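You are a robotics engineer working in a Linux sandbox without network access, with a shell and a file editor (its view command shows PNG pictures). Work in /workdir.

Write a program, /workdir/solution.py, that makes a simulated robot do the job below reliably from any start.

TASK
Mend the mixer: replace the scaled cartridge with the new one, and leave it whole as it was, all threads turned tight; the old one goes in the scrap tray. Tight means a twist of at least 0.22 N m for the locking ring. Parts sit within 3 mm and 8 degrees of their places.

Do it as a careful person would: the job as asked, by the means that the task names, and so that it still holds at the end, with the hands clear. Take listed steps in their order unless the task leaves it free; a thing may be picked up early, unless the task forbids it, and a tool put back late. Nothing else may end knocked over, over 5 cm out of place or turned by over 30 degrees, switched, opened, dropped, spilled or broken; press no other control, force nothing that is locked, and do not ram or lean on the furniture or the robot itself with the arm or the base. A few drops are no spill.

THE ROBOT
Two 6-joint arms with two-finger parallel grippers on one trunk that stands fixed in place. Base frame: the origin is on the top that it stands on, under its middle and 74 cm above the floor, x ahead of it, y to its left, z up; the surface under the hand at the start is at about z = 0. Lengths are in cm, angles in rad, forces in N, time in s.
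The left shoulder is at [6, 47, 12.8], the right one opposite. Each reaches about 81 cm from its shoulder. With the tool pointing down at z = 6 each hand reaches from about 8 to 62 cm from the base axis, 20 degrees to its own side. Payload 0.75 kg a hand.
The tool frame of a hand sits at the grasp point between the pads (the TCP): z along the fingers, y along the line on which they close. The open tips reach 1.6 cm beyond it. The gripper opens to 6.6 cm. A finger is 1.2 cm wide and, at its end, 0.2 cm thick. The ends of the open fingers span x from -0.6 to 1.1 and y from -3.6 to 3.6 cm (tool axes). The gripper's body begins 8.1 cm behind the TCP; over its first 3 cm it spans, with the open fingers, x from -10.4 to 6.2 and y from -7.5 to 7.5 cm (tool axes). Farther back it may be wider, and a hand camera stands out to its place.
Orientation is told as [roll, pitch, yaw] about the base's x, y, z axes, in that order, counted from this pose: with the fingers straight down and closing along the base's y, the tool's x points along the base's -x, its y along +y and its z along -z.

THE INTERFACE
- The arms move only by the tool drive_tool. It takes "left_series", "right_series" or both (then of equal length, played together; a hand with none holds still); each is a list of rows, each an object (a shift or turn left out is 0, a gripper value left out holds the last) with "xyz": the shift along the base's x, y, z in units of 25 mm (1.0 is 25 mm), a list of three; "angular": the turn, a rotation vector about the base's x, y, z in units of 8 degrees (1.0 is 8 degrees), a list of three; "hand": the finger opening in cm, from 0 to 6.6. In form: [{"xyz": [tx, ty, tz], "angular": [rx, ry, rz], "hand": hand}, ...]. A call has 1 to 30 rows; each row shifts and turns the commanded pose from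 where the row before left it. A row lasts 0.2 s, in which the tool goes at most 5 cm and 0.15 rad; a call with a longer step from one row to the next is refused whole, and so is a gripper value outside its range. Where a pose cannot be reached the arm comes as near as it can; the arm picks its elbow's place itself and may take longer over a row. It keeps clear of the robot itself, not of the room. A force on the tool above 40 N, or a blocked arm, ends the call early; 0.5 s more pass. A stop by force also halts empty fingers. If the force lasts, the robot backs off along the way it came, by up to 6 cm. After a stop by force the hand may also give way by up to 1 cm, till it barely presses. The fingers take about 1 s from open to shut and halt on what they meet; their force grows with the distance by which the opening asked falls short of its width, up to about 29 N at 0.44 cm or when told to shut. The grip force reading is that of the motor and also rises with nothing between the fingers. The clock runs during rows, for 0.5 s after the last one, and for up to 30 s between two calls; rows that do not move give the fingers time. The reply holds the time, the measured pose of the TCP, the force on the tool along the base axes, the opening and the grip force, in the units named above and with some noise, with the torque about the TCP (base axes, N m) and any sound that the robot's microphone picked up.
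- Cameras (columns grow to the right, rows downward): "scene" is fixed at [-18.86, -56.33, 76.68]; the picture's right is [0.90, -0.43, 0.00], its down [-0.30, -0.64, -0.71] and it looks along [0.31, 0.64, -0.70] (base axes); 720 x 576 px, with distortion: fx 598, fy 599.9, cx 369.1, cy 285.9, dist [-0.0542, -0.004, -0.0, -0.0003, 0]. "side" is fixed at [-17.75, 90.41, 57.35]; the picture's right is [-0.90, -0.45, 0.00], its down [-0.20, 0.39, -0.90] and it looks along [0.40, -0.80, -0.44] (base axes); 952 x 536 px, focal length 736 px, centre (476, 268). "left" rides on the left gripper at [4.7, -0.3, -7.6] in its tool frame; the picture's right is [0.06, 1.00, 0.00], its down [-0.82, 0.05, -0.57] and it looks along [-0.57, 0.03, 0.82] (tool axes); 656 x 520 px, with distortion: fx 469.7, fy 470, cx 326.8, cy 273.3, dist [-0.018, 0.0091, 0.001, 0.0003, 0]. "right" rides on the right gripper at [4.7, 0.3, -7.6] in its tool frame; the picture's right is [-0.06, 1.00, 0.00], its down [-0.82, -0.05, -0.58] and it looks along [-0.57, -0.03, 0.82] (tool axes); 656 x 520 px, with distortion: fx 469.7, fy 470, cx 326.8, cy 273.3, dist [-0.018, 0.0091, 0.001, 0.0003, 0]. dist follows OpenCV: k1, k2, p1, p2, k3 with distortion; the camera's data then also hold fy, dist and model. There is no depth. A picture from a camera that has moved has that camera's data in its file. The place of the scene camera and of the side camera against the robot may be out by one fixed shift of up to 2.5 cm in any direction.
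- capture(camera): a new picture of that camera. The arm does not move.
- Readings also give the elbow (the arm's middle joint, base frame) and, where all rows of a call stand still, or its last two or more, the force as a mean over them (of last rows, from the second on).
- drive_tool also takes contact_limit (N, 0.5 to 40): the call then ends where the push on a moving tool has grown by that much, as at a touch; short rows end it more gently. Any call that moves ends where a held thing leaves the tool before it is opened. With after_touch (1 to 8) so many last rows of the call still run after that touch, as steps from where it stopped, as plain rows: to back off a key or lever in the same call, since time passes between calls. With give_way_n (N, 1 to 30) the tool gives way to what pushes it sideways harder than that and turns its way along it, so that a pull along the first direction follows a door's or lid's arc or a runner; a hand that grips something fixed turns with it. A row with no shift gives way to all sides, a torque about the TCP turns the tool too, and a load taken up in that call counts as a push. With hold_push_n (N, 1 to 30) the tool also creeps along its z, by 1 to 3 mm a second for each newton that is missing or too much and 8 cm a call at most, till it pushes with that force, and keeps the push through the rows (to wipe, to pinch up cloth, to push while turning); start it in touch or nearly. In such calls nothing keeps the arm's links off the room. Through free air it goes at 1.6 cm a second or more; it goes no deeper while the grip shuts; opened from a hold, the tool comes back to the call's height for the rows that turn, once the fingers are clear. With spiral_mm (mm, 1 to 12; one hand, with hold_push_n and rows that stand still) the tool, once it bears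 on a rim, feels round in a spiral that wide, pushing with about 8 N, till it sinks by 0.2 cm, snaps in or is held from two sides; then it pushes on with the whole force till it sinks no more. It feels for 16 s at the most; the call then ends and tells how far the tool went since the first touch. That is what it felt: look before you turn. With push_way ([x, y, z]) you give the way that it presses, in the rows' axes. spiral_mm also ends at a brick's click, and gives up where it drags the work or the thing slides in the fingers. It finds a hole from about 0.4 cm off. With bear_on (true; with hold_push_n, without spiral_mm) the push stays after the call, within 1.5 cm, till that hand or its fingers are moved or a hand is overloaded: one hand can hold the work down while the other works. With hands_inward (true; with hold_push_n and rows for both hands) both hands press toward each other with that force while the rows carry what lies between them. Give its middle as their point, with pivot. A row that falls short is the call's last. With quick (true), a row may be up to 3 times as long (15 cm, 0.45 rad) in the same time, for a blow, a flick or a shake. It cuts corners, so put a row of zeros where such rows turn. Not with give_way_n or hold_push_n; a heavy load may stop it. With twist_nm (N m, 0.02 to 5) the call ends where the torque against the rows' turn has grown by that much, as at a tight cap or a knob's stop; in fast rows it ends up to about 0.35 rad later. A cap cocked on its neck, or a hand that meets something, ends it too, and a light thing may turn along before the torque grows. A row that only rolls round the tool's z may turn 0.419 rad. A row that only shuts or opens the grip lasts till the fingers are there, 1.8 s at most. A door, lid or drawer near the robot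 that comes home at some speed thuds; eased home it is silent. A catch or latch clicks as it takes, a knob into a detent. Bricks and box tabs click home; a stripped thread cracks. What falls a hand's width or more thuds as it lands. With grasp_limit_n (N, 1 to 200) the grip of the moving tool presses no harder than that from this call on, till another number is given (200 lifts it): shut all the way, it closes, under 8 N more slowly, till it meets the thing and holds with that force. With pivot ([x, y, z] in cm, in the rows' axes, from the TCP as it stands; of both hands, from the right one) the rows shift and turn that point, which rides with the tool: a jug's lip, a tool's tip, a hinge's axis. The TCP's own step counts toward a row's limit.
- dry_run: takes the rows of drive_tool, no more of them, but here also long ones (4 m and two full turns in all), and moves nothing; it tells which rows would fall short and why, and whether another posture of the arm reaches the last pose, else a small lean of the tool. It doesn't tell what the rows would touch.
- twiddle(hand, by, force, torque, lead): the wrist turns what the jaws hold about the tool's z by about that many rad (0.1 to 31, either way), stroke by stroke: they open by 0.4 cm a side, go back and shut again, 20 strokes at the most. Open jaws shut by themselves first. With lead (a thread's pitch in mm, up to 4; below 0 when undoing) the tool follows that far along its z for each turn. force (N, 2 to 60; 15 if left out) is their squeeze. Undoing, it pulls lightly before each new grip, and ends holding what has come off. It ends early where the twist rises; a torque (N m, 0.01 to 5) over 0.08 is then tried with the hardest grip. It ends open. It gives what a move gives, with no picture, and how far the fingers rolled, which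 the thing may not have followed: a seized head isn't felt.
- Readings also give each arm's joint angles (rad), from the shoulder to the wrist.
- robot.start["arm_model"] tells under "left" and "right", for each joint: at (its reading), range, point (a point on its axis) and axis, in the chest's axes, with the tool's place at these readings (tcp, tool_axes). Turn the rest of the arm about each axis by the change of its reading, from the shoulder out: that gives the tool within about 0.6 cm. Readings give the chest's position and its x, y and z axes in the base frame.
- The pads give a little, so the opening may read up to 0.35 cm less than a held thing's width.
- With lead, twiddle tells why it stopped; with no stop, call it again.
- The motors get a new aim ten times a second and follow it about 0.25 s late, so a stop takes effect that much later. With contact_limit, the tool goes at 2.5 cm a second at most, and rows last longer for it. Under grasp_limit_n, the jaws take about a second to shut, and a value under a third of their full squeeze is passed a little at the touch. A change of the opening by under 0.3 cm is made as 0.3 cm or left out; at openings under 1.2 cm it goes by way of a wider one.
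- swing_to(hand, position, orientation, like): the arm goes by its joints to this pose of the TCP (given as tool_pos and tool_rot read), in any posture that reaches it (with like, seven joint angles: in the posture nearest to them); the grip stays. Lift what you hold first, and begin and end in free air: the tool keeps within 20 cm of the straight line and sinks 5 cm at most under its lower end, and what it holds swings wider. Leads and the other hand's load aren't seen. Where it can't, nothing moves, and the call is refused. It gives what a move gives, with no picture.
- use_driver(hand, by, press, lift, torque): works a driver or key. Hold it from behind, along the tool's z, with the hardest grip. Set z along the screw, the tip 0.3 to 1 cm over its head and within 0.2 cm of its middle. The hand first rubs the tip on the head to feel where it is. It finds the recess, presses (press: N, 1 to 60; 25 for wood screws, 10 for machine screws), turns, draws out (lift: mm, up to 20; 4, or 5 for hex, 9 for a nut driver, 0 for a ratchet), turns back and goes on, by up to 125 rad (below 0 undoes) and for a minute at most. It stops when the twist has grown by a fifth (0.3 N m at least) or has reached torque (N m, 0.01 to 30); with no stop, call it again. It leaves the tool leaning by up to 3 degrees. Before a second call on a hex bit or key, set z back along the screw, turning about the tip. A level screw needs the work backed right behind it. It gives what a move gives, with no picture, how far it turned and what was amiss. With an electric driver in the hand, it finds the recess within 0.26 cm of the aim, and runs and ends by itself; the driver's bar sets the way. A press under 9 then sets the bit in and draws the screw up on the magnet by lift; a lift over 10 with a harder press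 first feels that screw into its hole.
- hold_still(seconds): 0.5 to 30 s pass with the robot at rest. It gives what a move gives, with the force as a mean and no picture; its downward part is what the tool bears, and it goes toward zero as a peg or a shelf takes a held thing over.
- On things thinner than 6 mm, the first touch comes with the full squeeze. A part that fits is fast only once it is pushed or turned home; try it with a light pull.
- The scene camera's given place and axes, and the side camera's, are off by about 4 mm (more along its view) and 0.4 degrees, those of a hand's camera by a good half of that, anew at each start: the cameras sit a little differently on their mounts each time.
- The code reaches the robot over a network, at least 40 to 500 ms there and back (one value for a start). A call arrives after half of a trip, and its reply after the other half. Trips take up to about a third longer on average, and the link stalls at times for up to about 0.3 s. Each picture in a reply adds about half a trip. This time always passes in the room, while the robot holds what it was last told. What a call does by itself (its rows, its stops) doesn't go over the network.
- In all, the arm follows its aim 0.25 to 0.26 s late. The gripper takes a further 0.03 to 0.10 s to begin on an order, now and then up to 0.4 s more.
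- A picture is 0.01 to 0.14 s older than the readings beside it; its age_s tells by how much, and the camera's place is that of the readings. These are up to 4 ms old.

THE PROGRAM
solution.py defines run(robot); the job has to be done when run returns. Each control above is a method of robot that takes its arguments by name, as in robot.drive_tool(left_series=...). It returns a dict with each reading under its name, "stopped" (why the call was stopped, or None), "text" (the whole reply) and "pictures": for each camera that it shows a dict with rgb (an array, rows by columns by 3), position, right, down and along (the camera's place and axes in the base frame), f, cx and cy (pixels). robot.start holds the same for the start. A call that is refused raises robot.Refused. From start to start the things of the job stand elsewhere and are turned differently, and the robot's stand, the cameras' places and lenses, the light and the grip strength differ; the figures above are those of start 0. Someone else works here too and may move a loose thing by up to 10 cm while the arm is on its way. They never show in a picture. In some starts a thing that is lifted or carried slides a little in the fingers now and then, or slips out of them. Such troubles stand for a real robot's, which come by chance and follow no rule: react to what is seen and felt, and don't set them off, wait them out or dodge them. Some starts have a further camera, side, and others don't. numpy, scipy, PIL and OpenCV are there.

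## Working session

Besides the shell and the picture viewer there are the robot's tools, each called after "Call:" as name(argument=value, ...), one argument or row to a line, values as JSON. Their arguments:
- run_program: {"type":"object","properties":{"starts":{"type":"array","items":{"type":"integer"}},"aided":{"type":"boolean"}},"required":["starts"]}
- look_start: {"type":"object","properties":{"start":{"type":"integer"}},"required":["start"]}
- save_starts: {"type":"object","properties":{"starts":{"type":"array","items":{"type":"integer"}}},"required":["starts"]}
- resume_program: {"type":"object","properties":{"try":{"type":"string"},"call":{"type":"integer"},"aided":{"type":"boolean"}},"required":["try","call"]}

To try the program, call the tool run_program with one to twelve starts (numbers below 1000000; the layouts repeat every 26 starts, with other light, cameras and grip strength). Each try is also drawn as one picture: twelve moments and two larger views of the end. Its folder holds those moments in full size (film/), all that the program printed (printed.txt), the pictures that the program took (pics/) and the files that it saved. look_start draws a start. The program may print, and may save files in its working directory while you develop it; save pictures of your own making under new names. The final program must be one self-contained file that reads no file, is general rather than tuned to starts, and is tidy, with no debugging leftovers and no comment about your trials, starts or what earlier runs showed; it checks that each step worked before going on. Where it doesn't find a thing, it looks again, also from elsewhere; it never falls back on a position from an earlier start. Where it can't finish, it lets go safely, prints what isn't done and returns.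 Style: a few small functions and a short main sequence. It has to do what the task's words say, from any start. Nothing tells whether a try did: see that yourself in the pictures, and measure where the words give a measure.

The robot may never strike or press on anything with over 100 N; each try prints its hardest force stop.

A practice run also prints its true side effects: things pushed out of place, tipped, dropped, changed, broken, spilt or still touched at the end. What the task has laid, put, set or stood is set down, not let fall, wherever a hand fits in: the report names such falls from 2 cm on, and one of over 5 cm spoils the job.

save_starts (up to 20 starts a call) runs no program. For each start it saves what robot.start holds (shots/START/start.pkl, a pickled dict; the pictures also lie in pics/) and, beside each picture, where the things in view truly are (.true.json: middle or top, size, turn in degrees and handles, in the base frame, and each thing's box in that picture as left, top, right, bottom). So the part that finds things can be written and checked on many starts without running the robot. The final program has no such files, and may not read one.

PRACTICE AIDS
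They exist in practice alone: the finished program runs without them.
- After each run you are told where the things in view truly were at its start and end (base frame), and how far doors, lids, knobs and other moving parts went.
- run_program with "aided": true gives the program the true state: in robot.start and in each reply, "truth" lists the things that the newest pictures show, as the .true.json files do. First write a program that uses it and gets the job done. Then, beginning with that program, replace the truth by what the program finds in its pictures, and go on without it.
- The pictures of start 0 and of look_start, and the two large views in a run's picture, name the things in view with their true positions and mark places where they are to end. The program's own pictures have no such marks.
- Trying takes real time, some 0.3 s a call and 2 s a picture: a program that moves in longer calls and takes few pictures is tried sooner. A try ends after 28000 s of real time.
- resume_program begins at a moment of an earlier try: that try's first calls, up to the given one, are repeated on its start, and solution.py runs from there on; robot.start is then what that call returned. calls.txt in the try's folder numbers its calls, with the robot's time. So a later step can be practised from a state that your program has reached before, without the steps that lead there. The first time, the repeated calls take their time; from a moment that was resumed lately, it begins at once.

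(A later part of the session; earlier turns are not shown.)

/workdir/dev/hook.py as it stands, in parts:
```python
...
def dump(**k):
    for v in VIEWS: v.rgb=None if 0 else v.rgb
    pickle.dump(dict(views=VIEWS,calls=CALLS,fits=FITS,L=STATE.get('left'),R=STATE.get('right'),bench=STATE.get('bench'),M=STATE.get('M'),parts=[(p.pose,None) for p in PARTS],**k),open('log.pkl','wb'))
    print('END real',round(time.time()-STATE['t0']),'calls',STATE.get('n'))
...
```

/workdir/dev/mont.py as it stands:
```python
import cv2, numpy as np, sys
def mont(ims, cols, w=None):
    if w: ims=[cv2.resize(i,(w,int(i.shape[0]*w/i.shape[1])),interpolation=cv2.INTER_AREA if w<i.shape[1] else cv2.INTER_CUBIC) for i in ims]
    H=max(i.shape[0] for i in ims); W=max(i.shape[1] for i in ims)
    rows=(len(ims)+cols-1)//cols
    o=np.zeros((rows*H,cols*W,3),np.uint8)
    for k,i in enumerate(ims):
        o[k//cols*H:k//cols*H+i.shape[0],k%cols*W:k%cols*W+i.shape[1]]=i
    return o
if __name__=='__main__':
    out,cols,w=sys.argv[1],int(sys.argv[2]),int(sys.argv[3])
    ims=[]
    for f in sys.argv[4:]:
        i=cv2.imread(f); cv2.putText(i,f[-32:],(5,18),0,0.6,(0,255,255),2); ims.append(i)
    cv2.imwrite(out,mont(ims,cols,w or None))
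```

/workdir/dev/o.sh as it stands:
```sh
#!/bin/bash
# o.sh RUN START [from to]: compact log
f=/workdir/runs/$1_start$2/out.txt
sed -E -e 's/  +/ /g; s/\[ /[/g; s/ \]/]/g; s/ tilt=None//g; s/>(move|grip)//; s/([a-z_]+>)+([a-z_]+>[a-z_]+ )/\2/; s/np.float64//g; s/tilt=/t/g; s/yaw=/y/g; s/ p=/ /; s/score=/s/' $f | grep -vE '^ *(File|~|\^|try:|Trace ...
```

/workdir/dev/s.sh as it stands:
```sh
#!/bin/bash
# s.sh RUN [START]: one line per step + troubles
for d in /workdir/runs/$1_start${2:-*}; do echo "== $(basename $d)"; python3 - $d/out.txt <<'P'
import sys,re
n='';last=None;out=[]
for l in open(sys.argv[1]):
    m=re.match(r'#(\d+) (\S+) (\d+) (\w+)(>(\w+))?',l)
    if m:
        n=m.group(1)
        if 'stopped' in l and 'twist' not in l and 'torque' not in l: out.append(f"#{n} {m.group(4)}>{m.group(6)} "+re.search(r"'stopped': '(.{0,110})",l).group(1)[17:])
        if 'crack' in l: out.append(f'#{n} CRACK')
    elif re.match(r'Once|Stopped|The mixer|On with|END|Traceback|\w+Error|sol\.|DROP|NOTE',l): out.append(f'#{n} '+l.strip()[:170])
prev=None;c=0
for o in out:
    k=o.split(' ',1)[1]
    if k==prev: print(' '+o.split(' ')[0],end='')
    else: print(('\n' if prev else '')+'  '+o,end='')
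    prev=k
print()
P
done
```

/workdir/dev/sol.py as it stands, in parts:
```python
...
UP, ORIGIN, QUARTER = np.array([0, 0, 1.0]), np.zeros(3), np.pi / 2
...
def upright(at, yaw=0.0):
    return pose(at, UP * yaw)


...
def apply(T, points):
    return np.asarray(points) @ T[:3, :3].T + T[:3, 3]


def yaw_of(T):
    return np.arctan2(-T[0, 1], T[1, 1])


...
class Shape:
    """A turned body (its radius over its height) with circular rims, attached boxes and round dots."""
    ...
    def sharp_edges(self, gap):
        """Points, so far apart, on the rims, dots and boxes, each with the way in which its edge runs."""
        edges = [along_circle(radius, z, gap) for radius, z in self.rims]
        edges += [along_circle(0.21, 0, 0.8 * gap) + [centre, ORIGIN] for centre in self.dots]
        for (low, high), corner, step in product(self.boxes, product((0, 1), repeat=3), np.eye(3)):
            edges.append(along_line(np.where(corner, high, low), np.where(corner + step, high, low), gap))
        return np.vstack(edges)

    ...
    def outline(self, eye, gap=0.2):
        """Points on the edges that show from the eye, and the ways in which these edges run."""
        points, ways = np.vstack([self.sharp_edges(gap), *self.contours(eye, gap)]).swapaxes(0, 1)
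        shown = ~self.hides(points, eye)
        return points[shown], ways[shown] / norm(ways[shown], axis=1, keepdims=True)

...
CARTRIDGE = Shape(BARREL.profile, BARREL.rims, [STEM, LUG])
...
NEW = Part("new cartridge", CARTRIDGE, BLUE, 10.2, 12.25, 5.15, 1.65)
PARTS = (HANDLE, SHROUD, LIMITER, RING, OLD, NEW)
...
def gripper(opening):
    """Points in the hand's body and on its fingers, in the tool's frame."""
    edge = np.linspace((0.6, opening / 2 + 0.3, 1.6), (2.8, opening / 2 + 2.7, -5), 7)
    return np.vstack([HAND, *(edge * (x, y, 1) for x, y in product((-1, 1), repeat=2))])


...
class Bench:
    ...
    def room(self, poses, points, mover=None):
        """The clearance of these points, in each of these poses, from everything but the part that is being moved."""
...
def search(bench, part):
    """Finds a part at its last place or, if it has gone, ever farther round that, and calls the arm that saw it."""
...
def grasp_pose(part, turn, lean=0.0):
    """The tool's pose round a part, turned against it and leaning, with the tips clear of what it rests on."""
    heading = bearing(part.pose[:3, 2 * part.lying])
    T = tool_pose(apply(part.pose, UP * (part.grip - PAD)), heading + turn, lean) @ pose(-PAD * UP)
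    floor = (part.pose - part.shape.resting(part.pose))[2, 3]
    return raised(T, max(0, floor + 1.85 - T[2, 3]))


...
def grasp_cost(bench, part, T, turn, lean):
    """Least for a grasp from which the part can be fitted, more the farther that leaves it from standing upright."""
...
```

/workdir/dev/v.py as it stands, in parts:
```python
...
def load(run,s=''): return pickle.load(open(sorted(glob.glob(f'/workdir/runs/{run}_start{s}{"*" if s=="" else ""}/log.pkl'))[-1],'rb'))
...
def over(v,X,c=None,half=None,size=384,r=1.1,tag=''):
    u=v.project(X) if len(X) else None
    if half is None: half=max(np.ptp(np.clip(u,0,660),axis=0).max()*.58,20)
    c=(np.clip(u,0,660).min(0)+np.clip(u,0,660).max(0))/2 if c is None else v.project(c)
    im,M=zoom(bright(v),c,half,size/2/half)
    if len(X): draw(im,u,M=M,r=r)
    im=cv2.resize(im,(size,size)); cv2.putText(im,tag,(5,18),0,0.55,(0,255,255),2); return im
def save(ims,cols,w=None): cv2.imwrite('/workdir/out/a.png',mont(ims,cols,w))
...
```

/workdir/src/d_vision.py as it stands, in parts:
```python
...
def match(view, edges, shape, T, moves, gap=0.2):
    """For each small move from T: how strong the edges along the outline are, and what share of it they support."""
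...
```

```bash
cd /workdir; W=200 dev/o.sh 031 18 | grep -B14 -A3 "close_on.*w=1.6" | grep -A18 "best_grasp\|-10\.[0-9]* -[34]" | tail -19; cd dev; cat > t11.py <<'E'
from v import *
L=load('031',44); V=L['views']; B=L['bench']
for p,(T,_) in zip(PARTS,L['parts']): p.pose=T
NEW.pose=upright((-10.8,-3.85,0),np.radians(88)); B.arm=B.left; B.arm.load=None
for lean in (0,25,-25,45,-45):
    g=[(t,lean) for t in range(-180,180,30)]; poses=[grasp_pose(NEW,*np.radians(x)) for x in g]
    print(lean,B.room(poses,gripper(NEW.width+2),NEW).round(1),np.round([grasp_cost(B,NEW,T,*np.radians(x)) for T,x in zip(poses,g)],1))
box=Shape([(0.01,0),(0.01,.01)],[],[[(-11.5,-1.5,7),(-2,1.5,10)]])
ims=[]
for i in (1,2,3,4,5,6,54,55):
    v=V[i]; ims.append(over(v,box.sharp_edges(.3)[:,0],c=np.array([-7,0,8.]),half=170 if i<50 else 330,size=300,r=.7,tag=str(i)))
save(ims,4)
E
python3 t11.py
```

```text
 best_grasp [-3.14 0.]
#333 l 530 reach_for>travel [-10.74 -4.44 9.89] t[0.1 -0.8] y-94 F=[0.6 -0.9 2.5] Tz=0.01 w=3.65 
#334 VIEW 55 take>reach_for 
 refine v55 [-10.71 -3.73 0.09] y88.4 t[-0.4 0.1] up=1.0 s0.49
#335 l 532 descend>steer [-10.79 -3.69 9.04] t[-0.1 0.5] y-93 F=[-0.4 -4.4 1.8] Tz=-0.11 w=3.65 
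#336 l 532 descend>steer [-10.75 -3.7 8.6] t[0.1 -0.2] y-92 F=[0.4 -2. 2.6] Tz=-0.06 w=3.65 
#337 l 533 steer>push [-10.75 -3.62 8.05] t[0.1 -0.2] y-91 F=[1. -1. 3.4] Tz=-0.09 w=3.65 
#338 l 534 steer>push [-10.72 -3.74 7.4] t[0.1 -0.2] y-91 F=[0. -0.3 3.4] Tz=-0.09 w=3.65 
#339 l 535 steer>push [-10.73 -3.81 6.72] t[0.2 -0.2] y-91 F=[-0.4 -0.6 3.2] Tz=-0.08 w=3.65 
#340 VIEW 56 take>reach_for 
 refine v56 [-10.71 -3.73 0.09] y88.4 t[-0.4 0.1] up=1.0 s0.00
#341 l 536 steer>push [-10.71 -3.73 6.26] t[0.2 -0.2] y-91 F=[0.1 -1.4 3.5] Tz=-0.06 w=3.65 
#342 l 537 steer>push [-10.69 -3.83 5.67] t[0.2 -0.2] y-91 F=[1. -1.2 2.6] Tz=-0.04 w=3.65 
#343 l 538 steer>push [-10.66 -3.73 5.26] t[0.3 -0.4] y-91 F=[1.3 -1.8 4.] Tz=-0.06 w=3.65 
#344 l 539 reach_for>close_on [-10.25 -3.87 5.27] t[0.5 -0.8] y-90 F=[3.1 -3.2 5.8] Tz=-0.08 w=1.65 T: new [-10.49 -3.95 0.] y88 t0
#345 l 540 refit>take [-10.63 -3.2 8.] t[0.4 1.6] y-91 F=[0.6 -0.5 -4.8] Tz=-0.07 w=1.65 foot=[-11.1 -2.84 2.84] T: new [-10.79 -3.15 2.8] y88 t2
#346 l 545 put_on>travel [-0.42 -0.61 19.83] t[0. -1.8] y-179 F=[0. -1.5 2.9] Tz=0.09 w=1.65 foot=[-0.21 -0.26 14.65] T: new [-0.65 -0.6 14.5] y-1 t3
#347 VIEW 57 put_on>check_hold 
0 [-0.3 -1.7 -1.7 -1.6 -1.6 -0.4 -0.3 -1.7 -1.7 -1.6 -2.8 -3.2] [0.3 0.3 0.2 0.2 0.1 0.1 inf 0.1 0.1 0.2 1.5 0.3]
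25 [-2.4 -2.1 -1.5 -1.8 -2.3 -0.8 -1.5 -1.5 -1.5 -3.3 -3.9 -3.8] [1.9 1.8 1.8 1.7 1.7 1.6 inf 1.6 1.7 1.7 1.8 1.8]
-25 [-1.5 -1.5 -1.5 -3.3 -3.5 -3.9 -2.4 -2.1 -1.5 -1.7 -2.3 -1. ] [1.9 1.8 1.8 1.7 1.7 1.6 inf 1.6 1.7 1.7 1.8 1.8]
45 [-3.8 -1.8 -1.6 -2.2 -2.7 -2.3 -1.5 -1.4 -1.5 -3.6 -4.3 -4. ] [2.1 2.  2.  1.9 1.9 1.8 inf 1.8 1.9 1.9 2.  2. ]
-45 [-1.5 -1.4 -1.5 -3.6 -4.2 -4.3 -3.8 -1.8 -1.6 -2.2 -2.6 -2.3] [inf 2.  2.  1.9 1.9 1.8 inf 1.8 1.9 1.9 2.  2. ]
```

View /workdir/out/a.png

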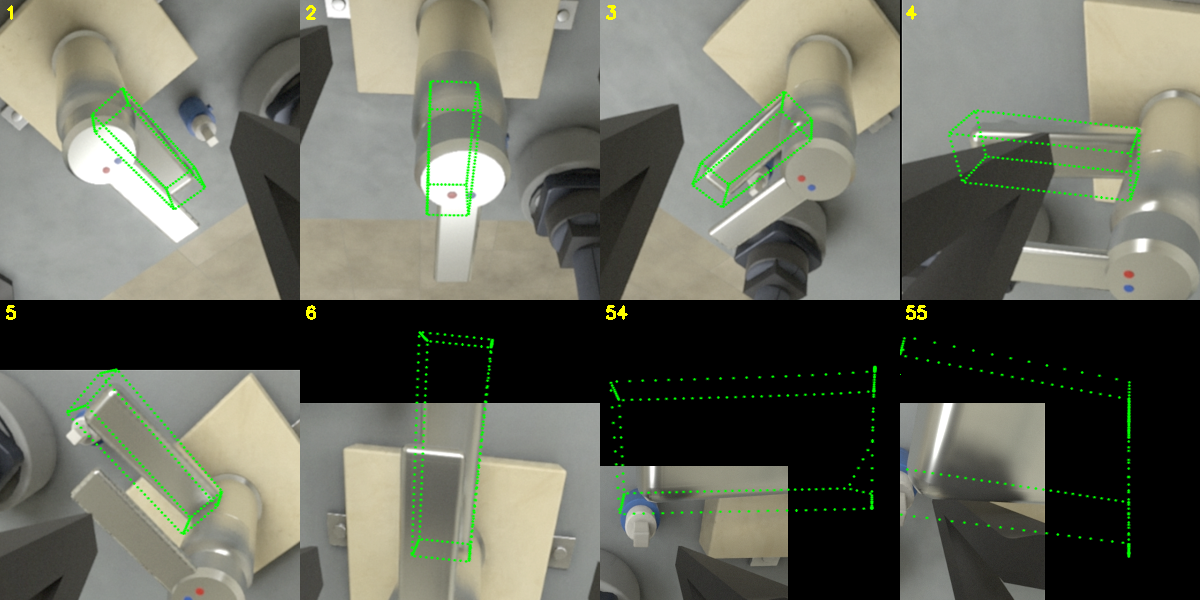

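```bash
cd /workdir; for s in 26 40; do W=190 dev/o.sh 031 $s | grep "check_hold\|goes_home\|lower>push\|refine\|let_go\|put_on>travel" | awk '/put_on>travel/{n++} n==1' | head -30 | sed 's/F=\[[^ ]* [^ ]* /Fz=/; s/ w=1.6[0-9]//' | awk '!/lower>push/ || /T:/' | cut -c1-170| head -22; echo; done; python3 - <<'E'
import glob,re
for f in sorted(glob.glob('/workdir/runs/029_start*/out.txt')+glob.glob('/workdir/runs/031_start*/out.txt')):
    ys=[];state=0
    for l in open(f):
        m=re.search(r'new \[([^\]]*)\] yaw=(-?\d+)',l)
        if m:
            z=float(m.group(1).split()[2]); w=l.split()[3] if l.split()[1]!='VIEW' else l.split()[3]
            if z>10: ys.append(int(m.group(2)))
    print(f.split('/')[-2][4:],[y for i,y in enumerate(ys) if i==0 or y!=ys[i-1]])
E
```

```text
#386 l 606 put_on>travel [0.26 -0.19 20.7] t[0. -2.1] y0 Fz=2.] Tz=-0.1 foot=[0.35 -0.39 14.58] T: new [0.05 -0.32 14.6] y-8 t2
#387 VIEW 59 put_on>check_hold T: new [0.05 -0.32 14.5] y-8 t2
 refine v59 [0.09 -0.49 14.39] y-4.4 t[0.2 1.8] up=1.0 s0.84
#392 l 611 lower>push [0.2 0.16 18.81] t[-0.6 -1.8] y5 Fz=3.3] Tz=0.07 foot=[0.05 -0.1 12.54] T: new [-0.05 -0.01 12.7] y-4 t1
#393 l 612 lower>push [0.21 0.14 18.61] t[-0.6 -1.8] y4 Fz=3.3] Tz=0.07 foot=[0.06 -0.11 12.34] T: new [-0.05 -0.01 12.4] y-4 t1
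#394 l 612 lower>push [0.23 0.11 18.43] t[-0.6 -1.8] y4 Fz=2.5] Tz=0.08 foot=[0.07 -0.15 12.16] T: new [-0.05 -0.11 12.3] y-4 t1
#395 l 613 lower>push [0.29 0.18 18.16] t[-0.7 -1.7] y5 Fz=3.3] Tz=0.06 foot=[0.13 -0.08 11.89] T: new [0.05 -0.01 12.] y-4 t1
#396 l 614 lower>push [0.3 0.18 17.93] t[-0.7 -1.8] y5 Fz=3.1] Tz=0.08 foot=[0.14 -0.09 11.66] T: new [0.05 -0.01 11.8] y-4 t1
#397 l 615 lower>push [0.3 0.16 17.8] t[-0.7 -1.8] y4 Fz=2.6] Tz=0.11 foot=[0.13 -0.1 11.53] T: new [0.05 -0.01 11.7] y-4 t1
#398 l 616 lower>push [0.32 0.17 17.62] t[-0.6 -1.7] y4 Fz=4.6] Tz=0.07 foot=[0.16 -0.08 11.35] T: new [0.05 -0.01 11.5] y-4 t1
#399 l 617 lower>push [0.34 0.16 17.45] t[-0.6 -1.7] y4 Fz=3.3] Tz=0.07 foot=[0.18 -0.1 11.18] T: new [0.05 -0.01 11.3] y-4 t1
#400 l 618 lower>push [0.33 0.18 17.18] t[-0.6 -1.8] y4 Fz=1.7] Tz=0.08 foot=[0.18 -0.08 10.91] T: new [0.05 -0.01 11.1] y-4 t1
#401 l 618 lower>push [0.33 0.17 17.04] t[-0.7 -1.7] y4 Fz=3.2] Tz=0.1 foot=[0.17 -0.08 10.78] T: new [0.05 -0.01 10.9] y-5 t1
#402 l 619 lower>push [0.34 0.17 16.86] t[-0.7 -1.8] y4 Fz=5.2] Tz=0.02 foot=[0.18 -0.09 10.59] T: new [0.05 -0.01 10.7] y-5 t1
#403 l 620 lower>push [0.35 0.19 16.6] t[-0.7 -1.9] y4 Fz=6.4] Tz=0.11 foot=[0.19 -0.09 10.33] T: new [0.05 -0.01 10.5] y-5 t1
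#404 l 621 lower>push [0.36 0.2 16.56] t[-0.7 -1.9] y4 Fz=6.8] Tz=0.08 foot=[0.2 -0.08 10.29] T: new [0.05 -0.01 10.4] y-5 t1
#405 l 622 lower>push [0.36 0.17 16.45] t[-0.7 -1.9] y4 Fz=7.2] Tz=0.12 foot=[0.2 -0.1 10.18] T: new [0.05 -0.01 10.3] y-5 t1
#406 l 623 lower>push [0.38 0.16 16.36] t[-0.7 -1.9] y4 Fz=8.8] Tz=0.09 foot=[0.22 -0.11 10.09] T: new [0.05 -0.01 10.2] y-5 t2
#407 l 624 lower>push [0.38 0.13 16.34] t[-0.7 -2.1] y4 Fz=13.4] Tz=0.03 foot=[0.21 -0.16 10.07] T: new [0.05 -0.01 10.2] y-4 t1
#412 l 628 put_on>let_go [0.41 0.31 16.32] t[-0.6 -1.6] y4 Fz=1.4] Tz=-0.04 w=3.65 T: new [0.05 -0.11 10.2] y-4 t0
#413 l 629 put_on>let_go [0.29 0.48 19.14] t[-1. -0.1] y4 Fz=-5.2] Tz=0.06 w=3.65 
 refine v62 [-10.8 11.69 -0.07] y-123.6 t[-0.2 -0.4] up=1.0 s0.96

#417 l 628 put_on>travel [-0.09 -0.1 19.59] t[0.5 -1.6] y-30 Fz=3.8] Tz=0.12 foot=[-0. -0.16 14.7] T: new [-0.25 -0.01 14.7] y-2 t2
#418 VIEW 63 put_on>check_hold T: new [-0.25 -0.01 14.6] y-2 t2
 refine v63 [-0.09 -0.14 14.37] y-7.3 t[0.4 1.2] up=1.0 s0.76
#425 l 634 lower>push [0.04 -0.09 17.24] t[-0.6 -0.1] y-23 Fz=2.9] Tz=-0.06 foot=[0.03 -0.03 12.09] T: new [-0.15 0.01 12.4] y5 t1
#426 l 635 lower>push [0.08 -0.09 17.18] t[-0.5 -0.2] y-23 Fz=4.5] Tz=-0.1 foot=[0.08 -0.03 12.03] T: new [-0.15 0.01 12.3] y5 t1
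#427 l 636 lower>push [0.11 -0.09 16.99] t[-0.4 -0.2] y-23 Fz=3.] Tz=-0.09 foot=[0.12 -0.04 11.84] T: new [-0.05 0.02 12.1] y6 t0
#428 l 637 lower>push [0.12 -0.08 16.84] t[-0.4 -0.2] y-22 Fz=2.5] Tz=-0.11 foot=[0.13 -0.03 11.69] T: new [-0.05 0.02 11.9] y6 t1
#429 l 638 lower>push [0.14 -0.08 16.71] t[-0.3 -0.3] y-22 Fz=3.2] Tz=-0.07 foot=[0.15 -0.04 11.55] T: new [-0.05 0.02 11.8] y6 t1
#430 l 638 lower>push [0.13 -0.07 16.55] t[-0.3 -0.3] y-22 Fz=3.5] Tz=-0.06 foot=[0.14 -0.03 11.39] T: new [-0.05 0.02 11.6] y6 t1
#431 l 639 lower>push [0.13 -0.08 16.39] t[-0.4 -0.4] y-22 Fz=3.3] Tz=-0.1 foot=[0.13 -0.05 11.24] T: new [-0.05 0.02 11.5] y6 t1
#432 l 640 lower>push [0.12 -0.05 16.16] t[-0.3 -0.5] y-22 Fz=2.8] Tz=-0.1 foot=[0.13 -0.03 11.] T: new [-0.05 0.02 11.3] y6 t1
#433 l 641 lower>push [0.11 -0.05 15.95] t[-0.3 -0.5] y-22 Fz=3.7] Tz=-0.06 foot=[0.13 -0.02 10.79] T: new [-0.05 0.02 11.1] y6 t1
#434 l 642 lower>push [0.12 -0.06 15.77] t[-0.3 -0.5] y-22 Fz=3.5] Tz=-0.11 foot=[0.14 -0.03 10.61] T: new [-0.05 0.02 10.9] y6 t1
#435 l 642 lower>push [0.13 -0.05 15.7] t[-0.3 -0.5] y-22 Fz=6.1] Tz=-0.1 foot=[0.14 -0.02 10.54] T: new [-0.05 0.12 10.8] y6 t1
#436 l 643 lower>push [0.16 -0.02 15.46] t[-0.2 -0.6] y-22 Fz=4.8] Tz=-0.07 foot=[0.18 0. 10.3] T: new [-0.05 0.12 10.6] y6 t1
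#437 l 644 lower>push [0.16 -0.02 15.28] t[-0.2 -0.5] y-22 Fz=5.7] Tz=-0.11 foot=[0.18 0. 10.12] T: new [-0.05 0.12 10.4] y6 t1
#438 l 645 lower>push [0.17 -0.02 15.13] t[-0.2 -0.5] y-22 Fz=5.9] Tz=-0.07 foot=[0.19 0.01 9.97] T: new [-0.05 0.12 10.2] y6 t1
#443 l 649 put_on>let_go [0.09 0.13 14.94] t[-0.5 0.1] y-22 Fz=2.3] Tz=0.02 w=3.66 T: new [-0.05 0.01 10.2] y5 t0
#444 l 650 put_on>let_go [0.01 0.33 18.04] t[-0.9 1.3] y-22 Fz=-4.2] Tz=-0.05 w=3.66 
 refine v66 [-1.59 -13.28 -0.02] y147.0 t[-0.1 -0.] up=1.0 s0.95
 refine v67 [-1.58 -13.26 -0.01] y147.0 t[-0.2 -0.] up=1.0 s0.95

start16 [8, 2, 1, -3]
start18 []
start4 [7, 1]
start6 [0, 1, 0]
start8 [-2, 0, 1]
start9 [0, 1, 2]
start18 [-1, 1, 2, -1, -2, 5, -6, 6, 5]
start26 [-8, -4, -5, -4, -5, -4, -5]
start27 [2, 0]
start28 [-2, 1, 2, 1]
start29 [1, -1]
start31 [-46, -1, 0, -1]
start33 [-7, -4, -3]
start38 [-97, 0, 2]
start39 [0, -2]
start40 [-2, 5, 6, 5]
start41 [1, -1, -5, -1]
start44 [6, -62, -1, 0, 1]
```

```bash
cd /workdir/dev; cat > t12.py <<'E'
from v import *
import os
rows=[]
for d in sorted(glob.glob('/workdir/runs/029_start*')+glob.glob('/workdir/runs/031_start*')):
    L=pickle.load(open(d+'/log.pkl','rb')); V=L['views']; M=L['M']
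    for f in L['fits']:
        if f['shape'].height!=CARTRIDGE.height or f['score']<0.6: continue
        v=V[f['view']]; T=f['T']; mid=apply(T,UP*3.3)
        o=[o for o in (v.truth or []) if 'new' in o['name'] and norm(np.array(o['centre'])-M-mid)<1.3]
        if not o or 'survey' in v.tag: continue
        rows.append((os.path.basename(d),v,T,f['prior'],np.radians(o[0]['yaw']+90),f['score']))
pickle.dump(rows,open('/workdir/out/newyaw.pkl','wb'))
G={}
for d,v,T,P,y,s in rows:
    e=(np.degrees(yaw_of(T)-y)+45)%90-45; k='>'.join(v.tag.split('>')[-3:])+(' m' if T[2,3]>5 else '')
    G.setdefault(k,[]).append(e)
for k,e in G.items(): print(k,len(e),np.sqrt(np.mean(np.square(e))).round(1),np.round(e).astype(int))
ims=[over(v,apply(T,CARTRIDGE.outline(apply(inv(T),v.eye),.1)[0]),c=apply(T,UP*5.6),half=100,size=300,r=.6,tag=f'{d[4:]} {(np.degrees(yaw_of(T)-y)+45)%90-45:.0f}') for d,v,T,P,y,s in rows if 'check_hold' in v.tag]
save(ims[-12:],4)
E
python3 t12.py
```

```text
look_closely>look_at>look_from 46 4.2 [-11  -5  -6  -3  -5  -2  -7  -3  -3  -3  -2  -2   9  -1  -3  -3  -2  -4  -4  -3  -2   3   1  -5  -1  -4  -4  -6  -5  -7  -2   1  -5   1   2  -6  -1  -3  -5  -5   3   1  -7   3  -4  -1]
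find_lug>look_at>look_from 73 6.4 [ -4   6  -4 -13  -5   4  -4 -14  -3  11 -12 -11  -4  -2  -2   2  -2 -10  -1   8  -1 -14 -12  -5   1  10  -2   8  -3 -11  -1   3  -1   6  -3 -14  -3   5  -1   9  -2   1   2   3  -8   2  -1   4   2
  -2   1  -8   2  -1   1  -9   9  -1 -12   1   2  -1   1  -4   6  -2   2  -2   2  -4 -18   2   2]
refit>take>reach_for 48 1.1 [ 0  0 -1  0  1 -2  0 -1 -1 -1  0  2  0 -4  0  0  0  0 -1  0  1 -2  0  2 -1 -1  0 -2  0  0 -1  0 -1 -3  0 -1 -1 -1  0 -1  1 -1 -1  0 -1 -1  0  0]
refit>put_on>check_hold m 17 2.1 [-2 -1  0  0 -1 -1  4  0 -1 -1  1  3 -2  3 -5  1  0]
look_closely>look_at>look_from m 17 1.5 [ 0 -1  4  1  0  0  4  0  1  0  0  0 -1  0 -2  0 -1]
```

View /workdir/out/a.png

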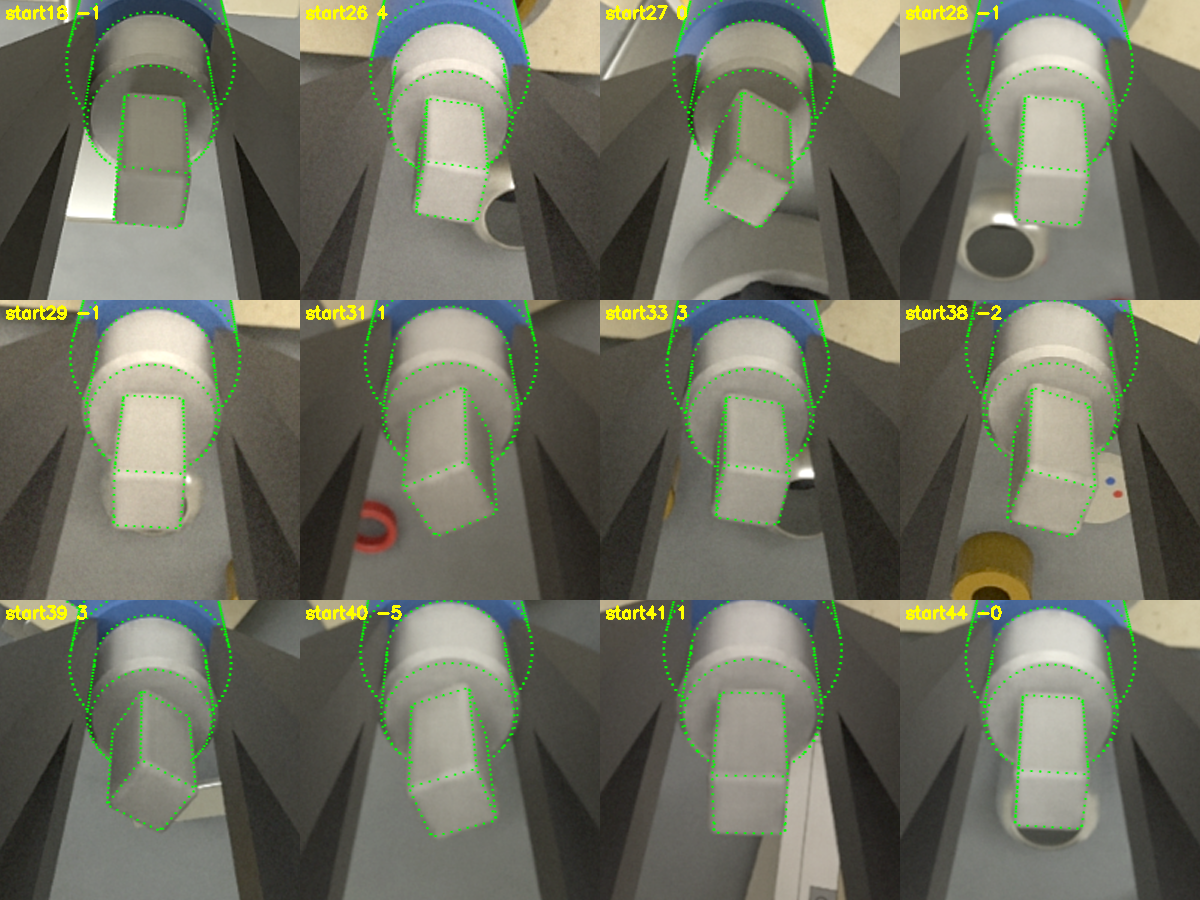

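Call:
run_program(
  starts=[29,30,32,34,35,36,37,42,43,45,52,53],
  aided=true,
)

```text
start 29: the program ran to its end; ended at 1044 s after 619 calls; force stops 0; side effects: none; picture: runs/032_start29/film.png
truly, at the start (base frame, cm): new cartridge middle [21.6, 2.6, 3.3], turned -23.0 degrees; mixer shroud middle [16.0, 12.0, 13.0], turned -90.0 degrees; mixer handle middle [13.0, 12.0, 16.5], turned -90.0 degrees; mixer leaflet middle [33.6, 51.7, 13.3], turned -73.0 degrees; notebook middle [47.0, -36.0, 0.7], turned -82.0 degrees; scrap tray middle [20.0, -23.0, 1.4], turned -94.0 degrees
truly, at the end (base frame, cm): new cartridge middle [15.8, 12.0, 13.5], turned -90.0 degrees; mixer shroud middle [16.0, 12.0, 13.0], turned -89.0 degrees; mixer handle middle [13.0, 12.0, 16.5], turned -90.0 degrees; scaled cartridge middle [20.1, -22.5, 3.7], turned -30.0 degrees; scrap top [20.0, -23.0, 0.4], turned -94.0 degrees; scrap tray middle [20.0, -23.0, 1.4], turned -94.0 degrees; mixer leaflet middle [33.6, 51.7, 13.3], turned -73.0 degrees; notebook middle [47.0, -36.0, 0.7], turned -82.0 degrees; marker pen middle [49.0, -21.0, 0.9], turned -15.0 degrees

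start 30: the program ran to its end; ended at 893 s after 639 calls; force stops 0; side effects: none; picture: runs/032_start30/film.png
truly, at the start (base frame, cm): new cartridge middle [21.3, -1.1, 3.3], turned -79.0 degrees; mixer shroud middle [16.0, 12.0, 13.0], turned -90.0 degrees; mixer handle middle [13.0, 12.0, 16.5], turned -90.0 degrees; scrap top [20.0, -23.0, 0.4], turned -94.0 degrees; mixer leaflet middle [48.2, 40.4, 13.3], turned -94.0 degrees; notebook middle [47.0, -36.0, 0.7], turned -82.0 degrees; scrap tray middle [20.0, -23.0, 1.4], turned -94.0 degrees
truly, at the end (base frame, cm): new cartridge middle [15.8, 12.0, 13.5], turned -89.0 degrees; mixer shroud middle [16.0, 12.0, 13.0], turned -90.0 degrees; mixer handle middle [13.0, 12.0, 16.5], turned -91.0 degrees; scaled cartridge middle [20.2, -23.1, 3.7], turned -30.0 degrees; scrap top [20.0, -23.0, 0.4], turned -94.0 degrees; scrap tray middle [20.0, -23.0, 1.4], turned -94.0 degrees; mixer leaflet middle [48.2, 40.4, 13.3], turned -94.0 degrees; notebook middle [47.0, -36.0, 0.7], turned -82.0 degrees

start 32: the program ran to its end; ended at 1160 s after 620 calls; force stops 0; side effects: none; picture: runs/032_start32/film.png
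truly, at the start (base frame, cm): new cartridge middle [3.0, -19.9, 3.3], turned 148.0 degrees; mixer shroud middle [16.0, 12.0, 13.0], turned -90.0 degrees; mixer handle middle [13.0, 12.0, 16.5], turned -90.0 degrees; scrap top [20.2, -6.6, 0.4], turned -85.0 degrees; mixer leaflet middle [41.3, 49.0, 13.3], turned -83.0 degrees; notebook middle [47.0, -36.0, 0.7], turned -82.0 degrees
truly, at the end (base frame, cm): new cartridge middle [15.8, 12.0, 13.5], turned -89.0 degrees; mixer shroud middle [16.0, 12.0, 13.0], turned -90.0 degrees; mixer handle middle [13.0, 12.0, 16.5], turned -90.0 degrees; scaled cartridge middle [20.4, -5.9, 3.7], turned -165.0 degrees; scrap top [20.2, -6.6, 0.4], turned -85.0 degrees; scrap tray middle [20.2, -6.6, 1.4], turned -85.0 degrees; mixer leaflet middle [41.3, 49.0, 13.3], turned -83.0 degrees; notebook middle [47.0, -36.0, 0.7], turned -82.0 degrees; marker pen middle [49.0, -21.0, 0.9], turned -15.0 degrees

start 34: the program ran to its end; ended at 906 s after 651 calls; force stops 0; side effects: none; picture: runs/032_start34/film.png
truly, at the start (base frame, cm): new cartridge middle [13.8, -8.0, 3.3], turned -165.0 degrees; mixer shroud middle [16.0, 12.0, 13.0], turned -90.0 degrees; mixer handle middle [13.0, 12.0, 16.5], turned -90.0 degrees; scrap top [20.0, -23.0, 0.4], turned -94.0 degrees; mixer leaflet middle [43.4, 40.3, 13.3], turned -79.0 degrees; notebook middle [47.0, -36.0, 0.7], turned -82.0 degrees; scrap tray middle [20.0, -23.0, 1.4], turned -94.0 degrees
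truly, at the end (base frame, cm): new cartridge middle [15.9, 12.0, 13.5], turned -95.0 degrees; mixer shroud middle [16.0, 12.0, 13.0], turned -90.0 degrees; mixer handle middle [13.0, 12.0, 16.5], turned -90.0 degrees; scaled cartridge middle [20.0, -23.1, 3.7], turned -29.0 degrees; scrap top [20.0, -23.0, 0.4], turned -94.0 degrees; scrap tray middle [20.0, -23.0, 1.4], turned -94.0 degrees; mixer leaflet middle [43.4, 40.3, 13.3], turned -79.0 degrees; notebook middle [47.0, -36.0, 0.7], turned -82.0 degrees

start 35: the program ran to its end; ended at 982 s after 611 calls; force stops 0; side effects: none; picture: runs/032_start35/film.png
truly, at the start (base frame, cm): new cartridge middle [17.2, -18.0, 3.3], turned 53.0 degrees; mixer shroud middle [16.0, 12.0, 13.0], turned -90.0 degrees; mixer handle middle [13.0, 12.0, 16.5], turned -90.0 degrees; scrap top [21.0, -3.9, 0.4], turned 179.0 degrees; notebook middle [47.0, -36.0, 0.7], turned -82.0 degrees; mixer leaflet middle [46.7, 42.1, 13.3], turned -92.0 degrees; scrap tray middle [21.0, -3.9, 1.4], turned 179.0 degrees
truly, at the end (base frame, cm): new cartridge middle [15.9, 12.0, 13.5], turned -93.0 degrees; mixer shroud middle [16.0, 12.0, 13.0], turned -90.0 degrees; mixer handle middle [13.0, 12.0, 16.5], turned -90.0 degrees; scaled cartridge middle [21.0, -3.6, 3.7], turned -167.0 degrees; scrap top [21.0, -3.9, 0.4], turned 179.0 degrees; mixer leaflet middle [46.7, 42.1, 13.3], turned -92.0 degrees; scrap tray middle [21.0, -3.9, 1.4], turned 179.0 degrees; notebook middle [47.0, -36.0, 0.7], turned -82.0 degrees

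start 36: the program ran to its end; ended at 906 s after 607 calls; force stops 0; side effects: none; picture: runs/032_start36/film.png
truly, at the start (base frame, cm): new cartridge middle [8.8, -7.7, 3.3], turned -23.0 degrees; mixer shroud middle [16.0, 7.0, 13.0], turned -90.0 degrees; mixer handle middle [13.0, 7.0, 16.5], turned -90.0 degrees; scrap top [20.0, -28.0, 0.4], turned -94.0 degrees; scrap tray middle [20.0, -28.0, 1.4], turned -94.0 degrees; mixer leaflet middle [32.4, 43.0, 13.3], turned -108.0 degrees; marker pen middle [49.0, -26.0, 0.9], turned -15.0 degrees
truly, at the end (base frame, cm): new cartridge middle [15.9, 7.0, 13.5], turned -90.0 degrees; mixer shroud middle [16.0, 7.0, 13.0], turned -89.0 degrees; mixer handle middle [13.0, 7.0, 16.5], turned -90.0 degrees; scaled cartridge middle [20.2, -28.4, 3.7], turned -37.0 degrees; scrap top [20.0, -28.0, 0.4], turned -94.0 degrees; scrap tray middle [20.0, -28.0, 1.4], turned -94.0 degrees; mixer leaflet middle [32.4, 43.0, 13.3], turned -108.0 degrees; marker pen middle [49.0, -26.0, 0.9], turned -15.0 degrees; notebook middle [47.0, -41.0, 0.7], turned -82.0 degrees

start 37: the program ran to its end; ended at 943 s after 619 calls; force stops 0; side effects: none; picture: runs/032_start37/film.png
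truly, at the start (base frame, cm): new cartridge middle [8.6, -4.1, 3.3], turned -19.0 degrees; mixer shroud middle [16.0, 12.0, 13.0], turned -90.0 degrees; mixer handle middle [13.0, 12.0, 16.5], turned -90.0 degrees; scrap top [14.3, -13.7, 0.4], turned 3.0 degrees; mixer leaflet middle [36.8, 30.1, 13.3], turned -82.0 degrees; notebook middle [47.0, -36.0, 0.7], turned -82.0 degrees
truly, at the end (base frame, cm): new cartridge middle [15.8, 12.0, 13.5], turned -86.0 degrees; mixer shroud middle [16.0, 12.0, 13.0], turned -91.0 degrees; mixer handle middle [13.0, 11.9, 16.4], turned -88.0 degrees; scaled cartridge middle [14.4, -13.4, 3.7], turned -13.0 degrees; scrap top [14.3, -13.7, 0.4], turned 3.0 degrees; mixer leaflet middle [36.8, 30.1, 13.3], turned -82.0 degrees; scrap tray middle [14.3, -13.7, 1.4], turned 3.0 degrees; notebook middle [47.0, -36.0, 0.7], turned -82.0 degrees

start 42: the program ran to its end; ended at 1009 s after 603 calls; force stops 0; side effects: none; picture: runs/032_start42/film.png
truly, at the start (base frame, cm): new cartridge middle [22.4, 1.9, 3.3], turned 105.0 degrees; mixer shroud middle [16.0, 12.0, 13.0], turned -90.0 degrees; mixer handle middle [13.0, 12.0, 16.5], turned -90.0 degrees; scrap top [14.2, -12.1, 0.4], turned -65.0 degrees; mixer leaflet middle [37.0, 32.3, 13.3], turned -95.0 degrees; notebook middle [47.0, -36.0, 0.7], turned -82.0 degrees
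truly, at the end (base frame, cm): new cartridge middle [15.8, 12.0, 13.5], turned -87.0 degrees; mixer shroud middle [16.0, 12.0, 13.0], turned -89.0 degrees; mixer handle middle [13.0, 11.9, 16.4], turned -88.0 degrees; scaled cartridge middle [14.2, -12.0, 3.7], turned -4.0 degrees; scrap top [14.2, -12.1, 0.4], turned -65.0 degrees; mixer leaflet middle [37.0, 32.3, 13.3], turned -95.0 degrees; scrap tray middle [14.2, -12.1, 1.4], turned -65.0 degrees; notebook middle [47.0, -36.0, 0.7], turned -82.0 degrees; marker pen middle [49.0, -21.0, 0.9], turned -15.0 degrees

start 43: the program ran to its end; ended at 986 s after 619 calls; force stops 0; side effects: none; picture: runs/032_start43/film.png
truly, at the start (base frame, cm): new cartridge middle [18.6, -1.6, 3.3], turned 25.0 degrees; mixer shroud middle [16.0, 12.0, 13.0], turned -90.0 degrees; mixer handle middle [13.0, 12.0, 16.5], turned -90.0 degrees; scrap top [15.5, -16.5, 0.4], turned 168.0 degrees; mixer leaflet middle [35.8, 37.3, 13.3], turned -80.0 degrees; notebook middle [47.0, -36.0, 0.7], turned -82.0 degrees
truly, at the end (base frame, cm): new cartridge middle [15.9, 12.0, 13.5], turned -88.0 degrees; mixer shroud middle [16.0, 12.0, 13.0], turned -90.0 degrees; mixer handle middle [13.0, 12.0, 16.5], turned -90.0 degrees; scaled cartridge middle [15.2, -16.6, 3.7], turned -16.0 degrees; scrap top [15.5, -16.5, 0.4], turned 168.0 degrees; mixer leaflet middle [35.8, 37.3, 13.3], turned -80.0 degrees; scrap tray middle [15.5, -16.5, 1.4], turned 168.0 degrees; notebook middle [47.0, -36.0, 0.7], turned -82.0 degrees; marker pen middle [49.0, -21.0, 0.9], turned -15.0 degrees

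start 45: the program ran to its end; ended at 1070 s after 662 calls; force stops 0; side effects: none; picture: runs/032_start45/film.png
truly, at the start (base frame, cm): new cartridge middle [18.2, -10.5, 3.3], turned -121.0 degrees; mixer shroud middle [16.0, 2.0, 13.0], turned -90.0 degrees; mixer handle middle [13.0, 2.0, 16.5], turned -90.0 degrees; scrap top [17.4, -23.9, 0.4], turned 103.0 degrees; mixer leaflet middle [35.2, 41.2, 13.3], turned -80.0 degrees; scrap tray middle [17.4, -23.9, 1.4], turned 103.0 degrees; marker pen middle [49.0, -31.0, 0.9], turned -15.0 degrees; notebook middle [47.0, -46.0, 0.7], turned -82.0 degrees
truly, at the end (base frame, cm): new cartridge middle [15.9, 2.0, 13.5], turned -90.0 degrees; mixer shroud middle [16.0, 2.0, 13.0], turned -90.0 degrees; mixer handle middle [13.0, 2.0, 16.5], turned -90.0 degrees; scaled cartridge middle [17.7, -24.3, 3.7], turned -24.0 degrees; scrap top [17.4, -23.9, 0.4], turned 103.0 degrees; scrap tray middle [17.4, -23.9, 1.4], turned 103.0 degrees; mixer leaflet middle [35.2, 41.2, 13.3], turned -80.0 degrees

start 52: the program ran to its end; ended at 908 s after 620 calls; force stops 0; side effects: none; picture: runs/032_start52/film.png
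truly, at the start (base frame, cm): new cartridge middle [23.8, -2.8, 3.3], turned -170.0 degrees; mixer shroud middle [16.0, 7.0, 13.0], turned -90.0 degrees; mixer handle middle [13.0, 7.0, 16.5], turned -90.0 degrees; scrap top [11.6, -23.1, 0.4], turned 97.0 degrees; mixer leaflet middle [46.0, 37.6, 13.3], turned -86.0 degrees; scrap tray middle [11.6, -23.1, 1.4], turned 97.0 degrees; marker pen middle [49.0, -26.0, 0.9], turned -15.0 degrees
truly, at the end (base frame, cm): new cartridge middle [15.8, 7.0, 13.5], turned -92.0 degrees; mixer shroud middle [16.0, 7.0, 13.0], turned -90.0 degrees; mixer handle middle [13.0, 7.0, 16.5], turned -90.0 degrees; scaled cartridge middle [11.9, -23.4, 3.7], turned -14.0 degrees; scrap top [11.6, -23.1, 0.4], turned 97.0 degrees; scrap tray middle [11.6, -23.1, 1.4], turned 97.0 degrees; mixer leaflet middle [46.0, 37.6, 13.3], turned -86.0 degrees; marker pen middle [49.0, -26.0, 0.9], turned -15.0 degrees; notebook middle [47.0, -41.0, 0.7], turned -82.0 degrees

start 53: the program ran to its end; ended at 913 s after 633 calls; force stops 0; side effects: none; picture: runs/032_start53/film.png
truly, at the start (base frame, cm): new cartridge middle [9.3, -5.0, 3.3], turned 5.0 degrees; mixer shroud middle [16.0, 12.0, 13.0], turned -90.0 degrees; mixer handle middle [13.0, 12.0, 16.5], turned -90.0 degrees; scrap top [19.0, -13.9, 0.4], turned -108.0 degrees; mixer leaflet middle [40.0, 49.9, 13.3], turned -79.0 degrees; notebook middle [47.0, -36.0, 0.7], turned -82.0 degrees
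truly, at the end (base frame, cm): new cartridge middle [15.9, 12.0, 13.5], turned -89.0 degrees; mixer shroud middle [16.0, 12.0, 13.0], turned -90.0 degrees; mixer handle middle [13.0, 12.0, 16.5], turned -89.0 degrees; scaled cartridge middle [19.3, -13.8, 3.7], turned -22.0 degrees; scrap top [19.0, -13.9, 0.4], turned -108.0 degrees; scrap tray middle [19.0, -13.9, 1.4], turned -108.0 degrees; mixer leaflet middle [40.0, 49.9, 13.3], turned -79.0 degrees; notebook middle [47.0, -36.0, 0.7], turned -82.0 degrees
```

```bash
cd /workdir; dev/s.sh 032 | grep -v "END real"
```

```text
== 032_start29
  #493 Once more, as the shroud is no longer there.
  #618 The mixer is mended.
== 032_start30
  #638 The mixer is mended.
== 032_start32
  #550 Once more, as the handle is no longer there.
  #619 The mixer is mended.
== 032_start34
  #650 The mixer is mended.
== 032_start35
  #610 The mixer is mended.
== 032_start36
  #606 The mixer is mended.
== 032_start37
  #618 The mixer is mended.
== 032_start42
  #602 The mixer is mended.
== 032_start43
  #618 The mixer is mended.
== 032_start45
  #661 The mixer is mended.
== 032_start52
  #619 The mixer is mended.
== 032_start53
  #632 The mixer is mended.
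```

```bash
cd /workdir; cat solution.py; cat > dev/chk.py <<'E'
import glob,re,sys
for f in sorted(sum((glob.glob(f'/workdir/runs/{r}_start*/out.txt') for r in sys.argv[1:]),[])):
    last={};fm=(0,'');tz=[];run=None;puts=0
    for l in open(f):
        if ' T: ' in l:
            for o in l.split(' T: ')[1].split('|'):
                m=re.match(r'\s*(\w+) \[([^\]]*)\] yaw=(-?\d+) tilt=(\w+)',o)
                if m: last[m.group(1)]=([float(x) for x in m.group(2).split()],int(m.group(3)),m.group(4))
        m=re.search(r' (\S+) p=.* F=\[([^\]]*)\] Tz=([-0-9.]+)',l)
        if m:
            F=[float(x) for x in m.group(2).split()]; n=sum(x*x for x in F)**.5
            if n>fm[0]: fm=(round(n),'>'.join(m.group(1).split('>')[-4:-1]))
            if 'tighten' in m.group(1): tz.append(float(m.group(3)))
            if 'screw_down>roll' in m.group(1) and run is None: run=float(m.group(3))
        if 'VIEW' in l and 'check_hold' in l: puts+=1
    print(f.split('/')[-2],'ring',last.get('ring'),'lim',last.get('limiter'),'net',round(max(tz)-run,2) if tz else None,'puts',puts,'Fmax',fm)
E
python3 dev/chk.py 031 032 | sed 's/_start/\//; s/, /,/g'
```

```text
import sys; sys.path.insert(0,'/workdir/dev')
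import hook, sol
def run(robot): hook.go(robot, sol.run)
031/18 ring ([0.0,0.0,11.2],-120,'0') lim ([-0.1,0.1,13.95],1,'0') net 0.57 puts 6 Fmax (24,'put_on>goes_home>lower')
031/26 ring ([0.0,0.0,11.2],-117,'0') lim ([0.0,0.0,13.95],-1,'0') net 0.47 puts 6 Fmax (21,'put_on>goes_home>lower')
031/27 ring ([0.0,0.0,11.2],-120,'0') lim ([0.0,0.0,13.95],0,'0') net 0.44 puts 5 Fmax (20,'put_on>goes_home>lower')
031/28 ring ([0.0,0.0,11.2],-118,'0') lim ([-0.1,0.0,13.95],0,'0') net 0.4 puts 7 Fmax (22,'put_on>goes_home>lower')
031/29 ring ([0.0,0.0,11.2],-117,'0') lim ([-0.1,0.0,13.95],1,'0') net 0.4 puts 5 Fmax (23,'reach_for>descend>steer')
031/31 ring ([0.0,0.0,11.2],-120,'0') lim ([-0.1,0.0,13.95],2,'0') net 0.35 puts 5 Fmax (21,'put_on>goes_home>lower')
031/33 ring ([0.0,0.0,11.2],-112,'0') lim ([0.0,0.0,13.95],1,'0') net 0.4 puts 5 Fmax (20,'put_on>goes_home>lower')
031/38 ring ([0.0,0.0,11.2],-119,'0') lim ([-0.1,0.0,13.95],0,'0') net 0.42 puts 5 Fmax (20,'put_on>goes_home>lower')
031/39 ring ([0.0,0.0,11.2],-117,'0') lim ([0.0,0.0,13.95],0,'0') net 0.49 puts 5 Fmax (23,'put_on>goes_home>lower')
031/40 ring ([0.0,0.0,11.2],-176,'0') lim ([-0.1,0.1,13.95],0,'0') net 0.49 puts 5 Fmax (23,'put_on>goes_home>lower')
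031/41 ring ([0.0,0.0,11.2],163,'0') lim ([0.0,0.0,13.95],0,'0') net 0.46 puts 5 Fmax (21,'put_on>goes_home>lower')
031/44 ring ([0.0,0.0,11.2],-164,'0') lim ([-0.1,0.0,13.95],1,'0') net 0.47 puts 7 Fmax (19,'put_on>goes_home>lower')
032/29 ring ([0.0,0.0,11.2],-118,'0') lim ([0.0,0.0,13.95],1,'0') net 0.37 puts 5 Fmax (23,'put_on>goes_home>lower')
032/30 ring ([0.0,0.0,11.2],-113,'0') lim ([-0.1,0.0,13.95],0,'0') net 0.16 puts 5 Fmax (21,'put_on>goes_home>lower')
032/32 ring ([0.0,0.0,11.2],-119,'0') lim ([-0.1,0.0,13.95],0,'0') net 0.41 puts 5 Fmax (19,'put_on>goes_home>lower')
032/34 ring ([0.0,0.0,11.2],-125,'0') lim ([0.0,-0.1,13.95],0,'0') net 0.36 puts 5 Fmax (20,'put_on>goes_home>lower')
032/35 ring ([0.0,0.0,11.2],-119,'0') lim ([0.0,-0.1,13.95],0,'0') net 0.45 puts 5 Fmax (21,'put_on>goes_home>lower')
032/36 ring ([0.0,0.0,11.2],-120,'0') lim ([0.0,0.0,13.95],0,'0') net 0.41 puts 5 Fmax (20,'put_on>goes_home>lower')
032/37 ring ([0.0,0.0,11.2],-120,'0') lim ([0.0,0.0,13.95],0,'0') net 0.51 puts 7 Fmax (20,'put_on>goes_home>lower')
032/42 ring ([0.0,0.0,11.2],-117,'0') lim ([-0.1,0.0,13.95],1,'0') net 0.37 puts 5 Fmax (23,'put_on>goes_home>lower')
032/43 ring ([0.0,0.0,11.2],-117,'0') lim ([0.0,0.0,13.95],0,'0') net 0.39 puts 6 Fmax (22,'put_on>goes_home>lower')
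032/45 ring ([0.0,0.0,11.2],-124,'0') lim ([0.0,-0.1,13.95],0,'0') net 0.32 puts 5 Fmax (22,'put_on>goes_home>lower')
032/52 ring ([0.0,0.0,11.2],-118,'0') lim ([-0.1,0.0,13.95],0,'0') net 0.37 puts 5 Fmax (23,'put_on>goes_home>lower')
032/53 ring ([0.0,0.0,11.2],-117,'0') lim ([0.0,0.0,13.95],1,'0') net 0.48 puts 6 Fmax (21,'put_on>goes_home>lower')
```

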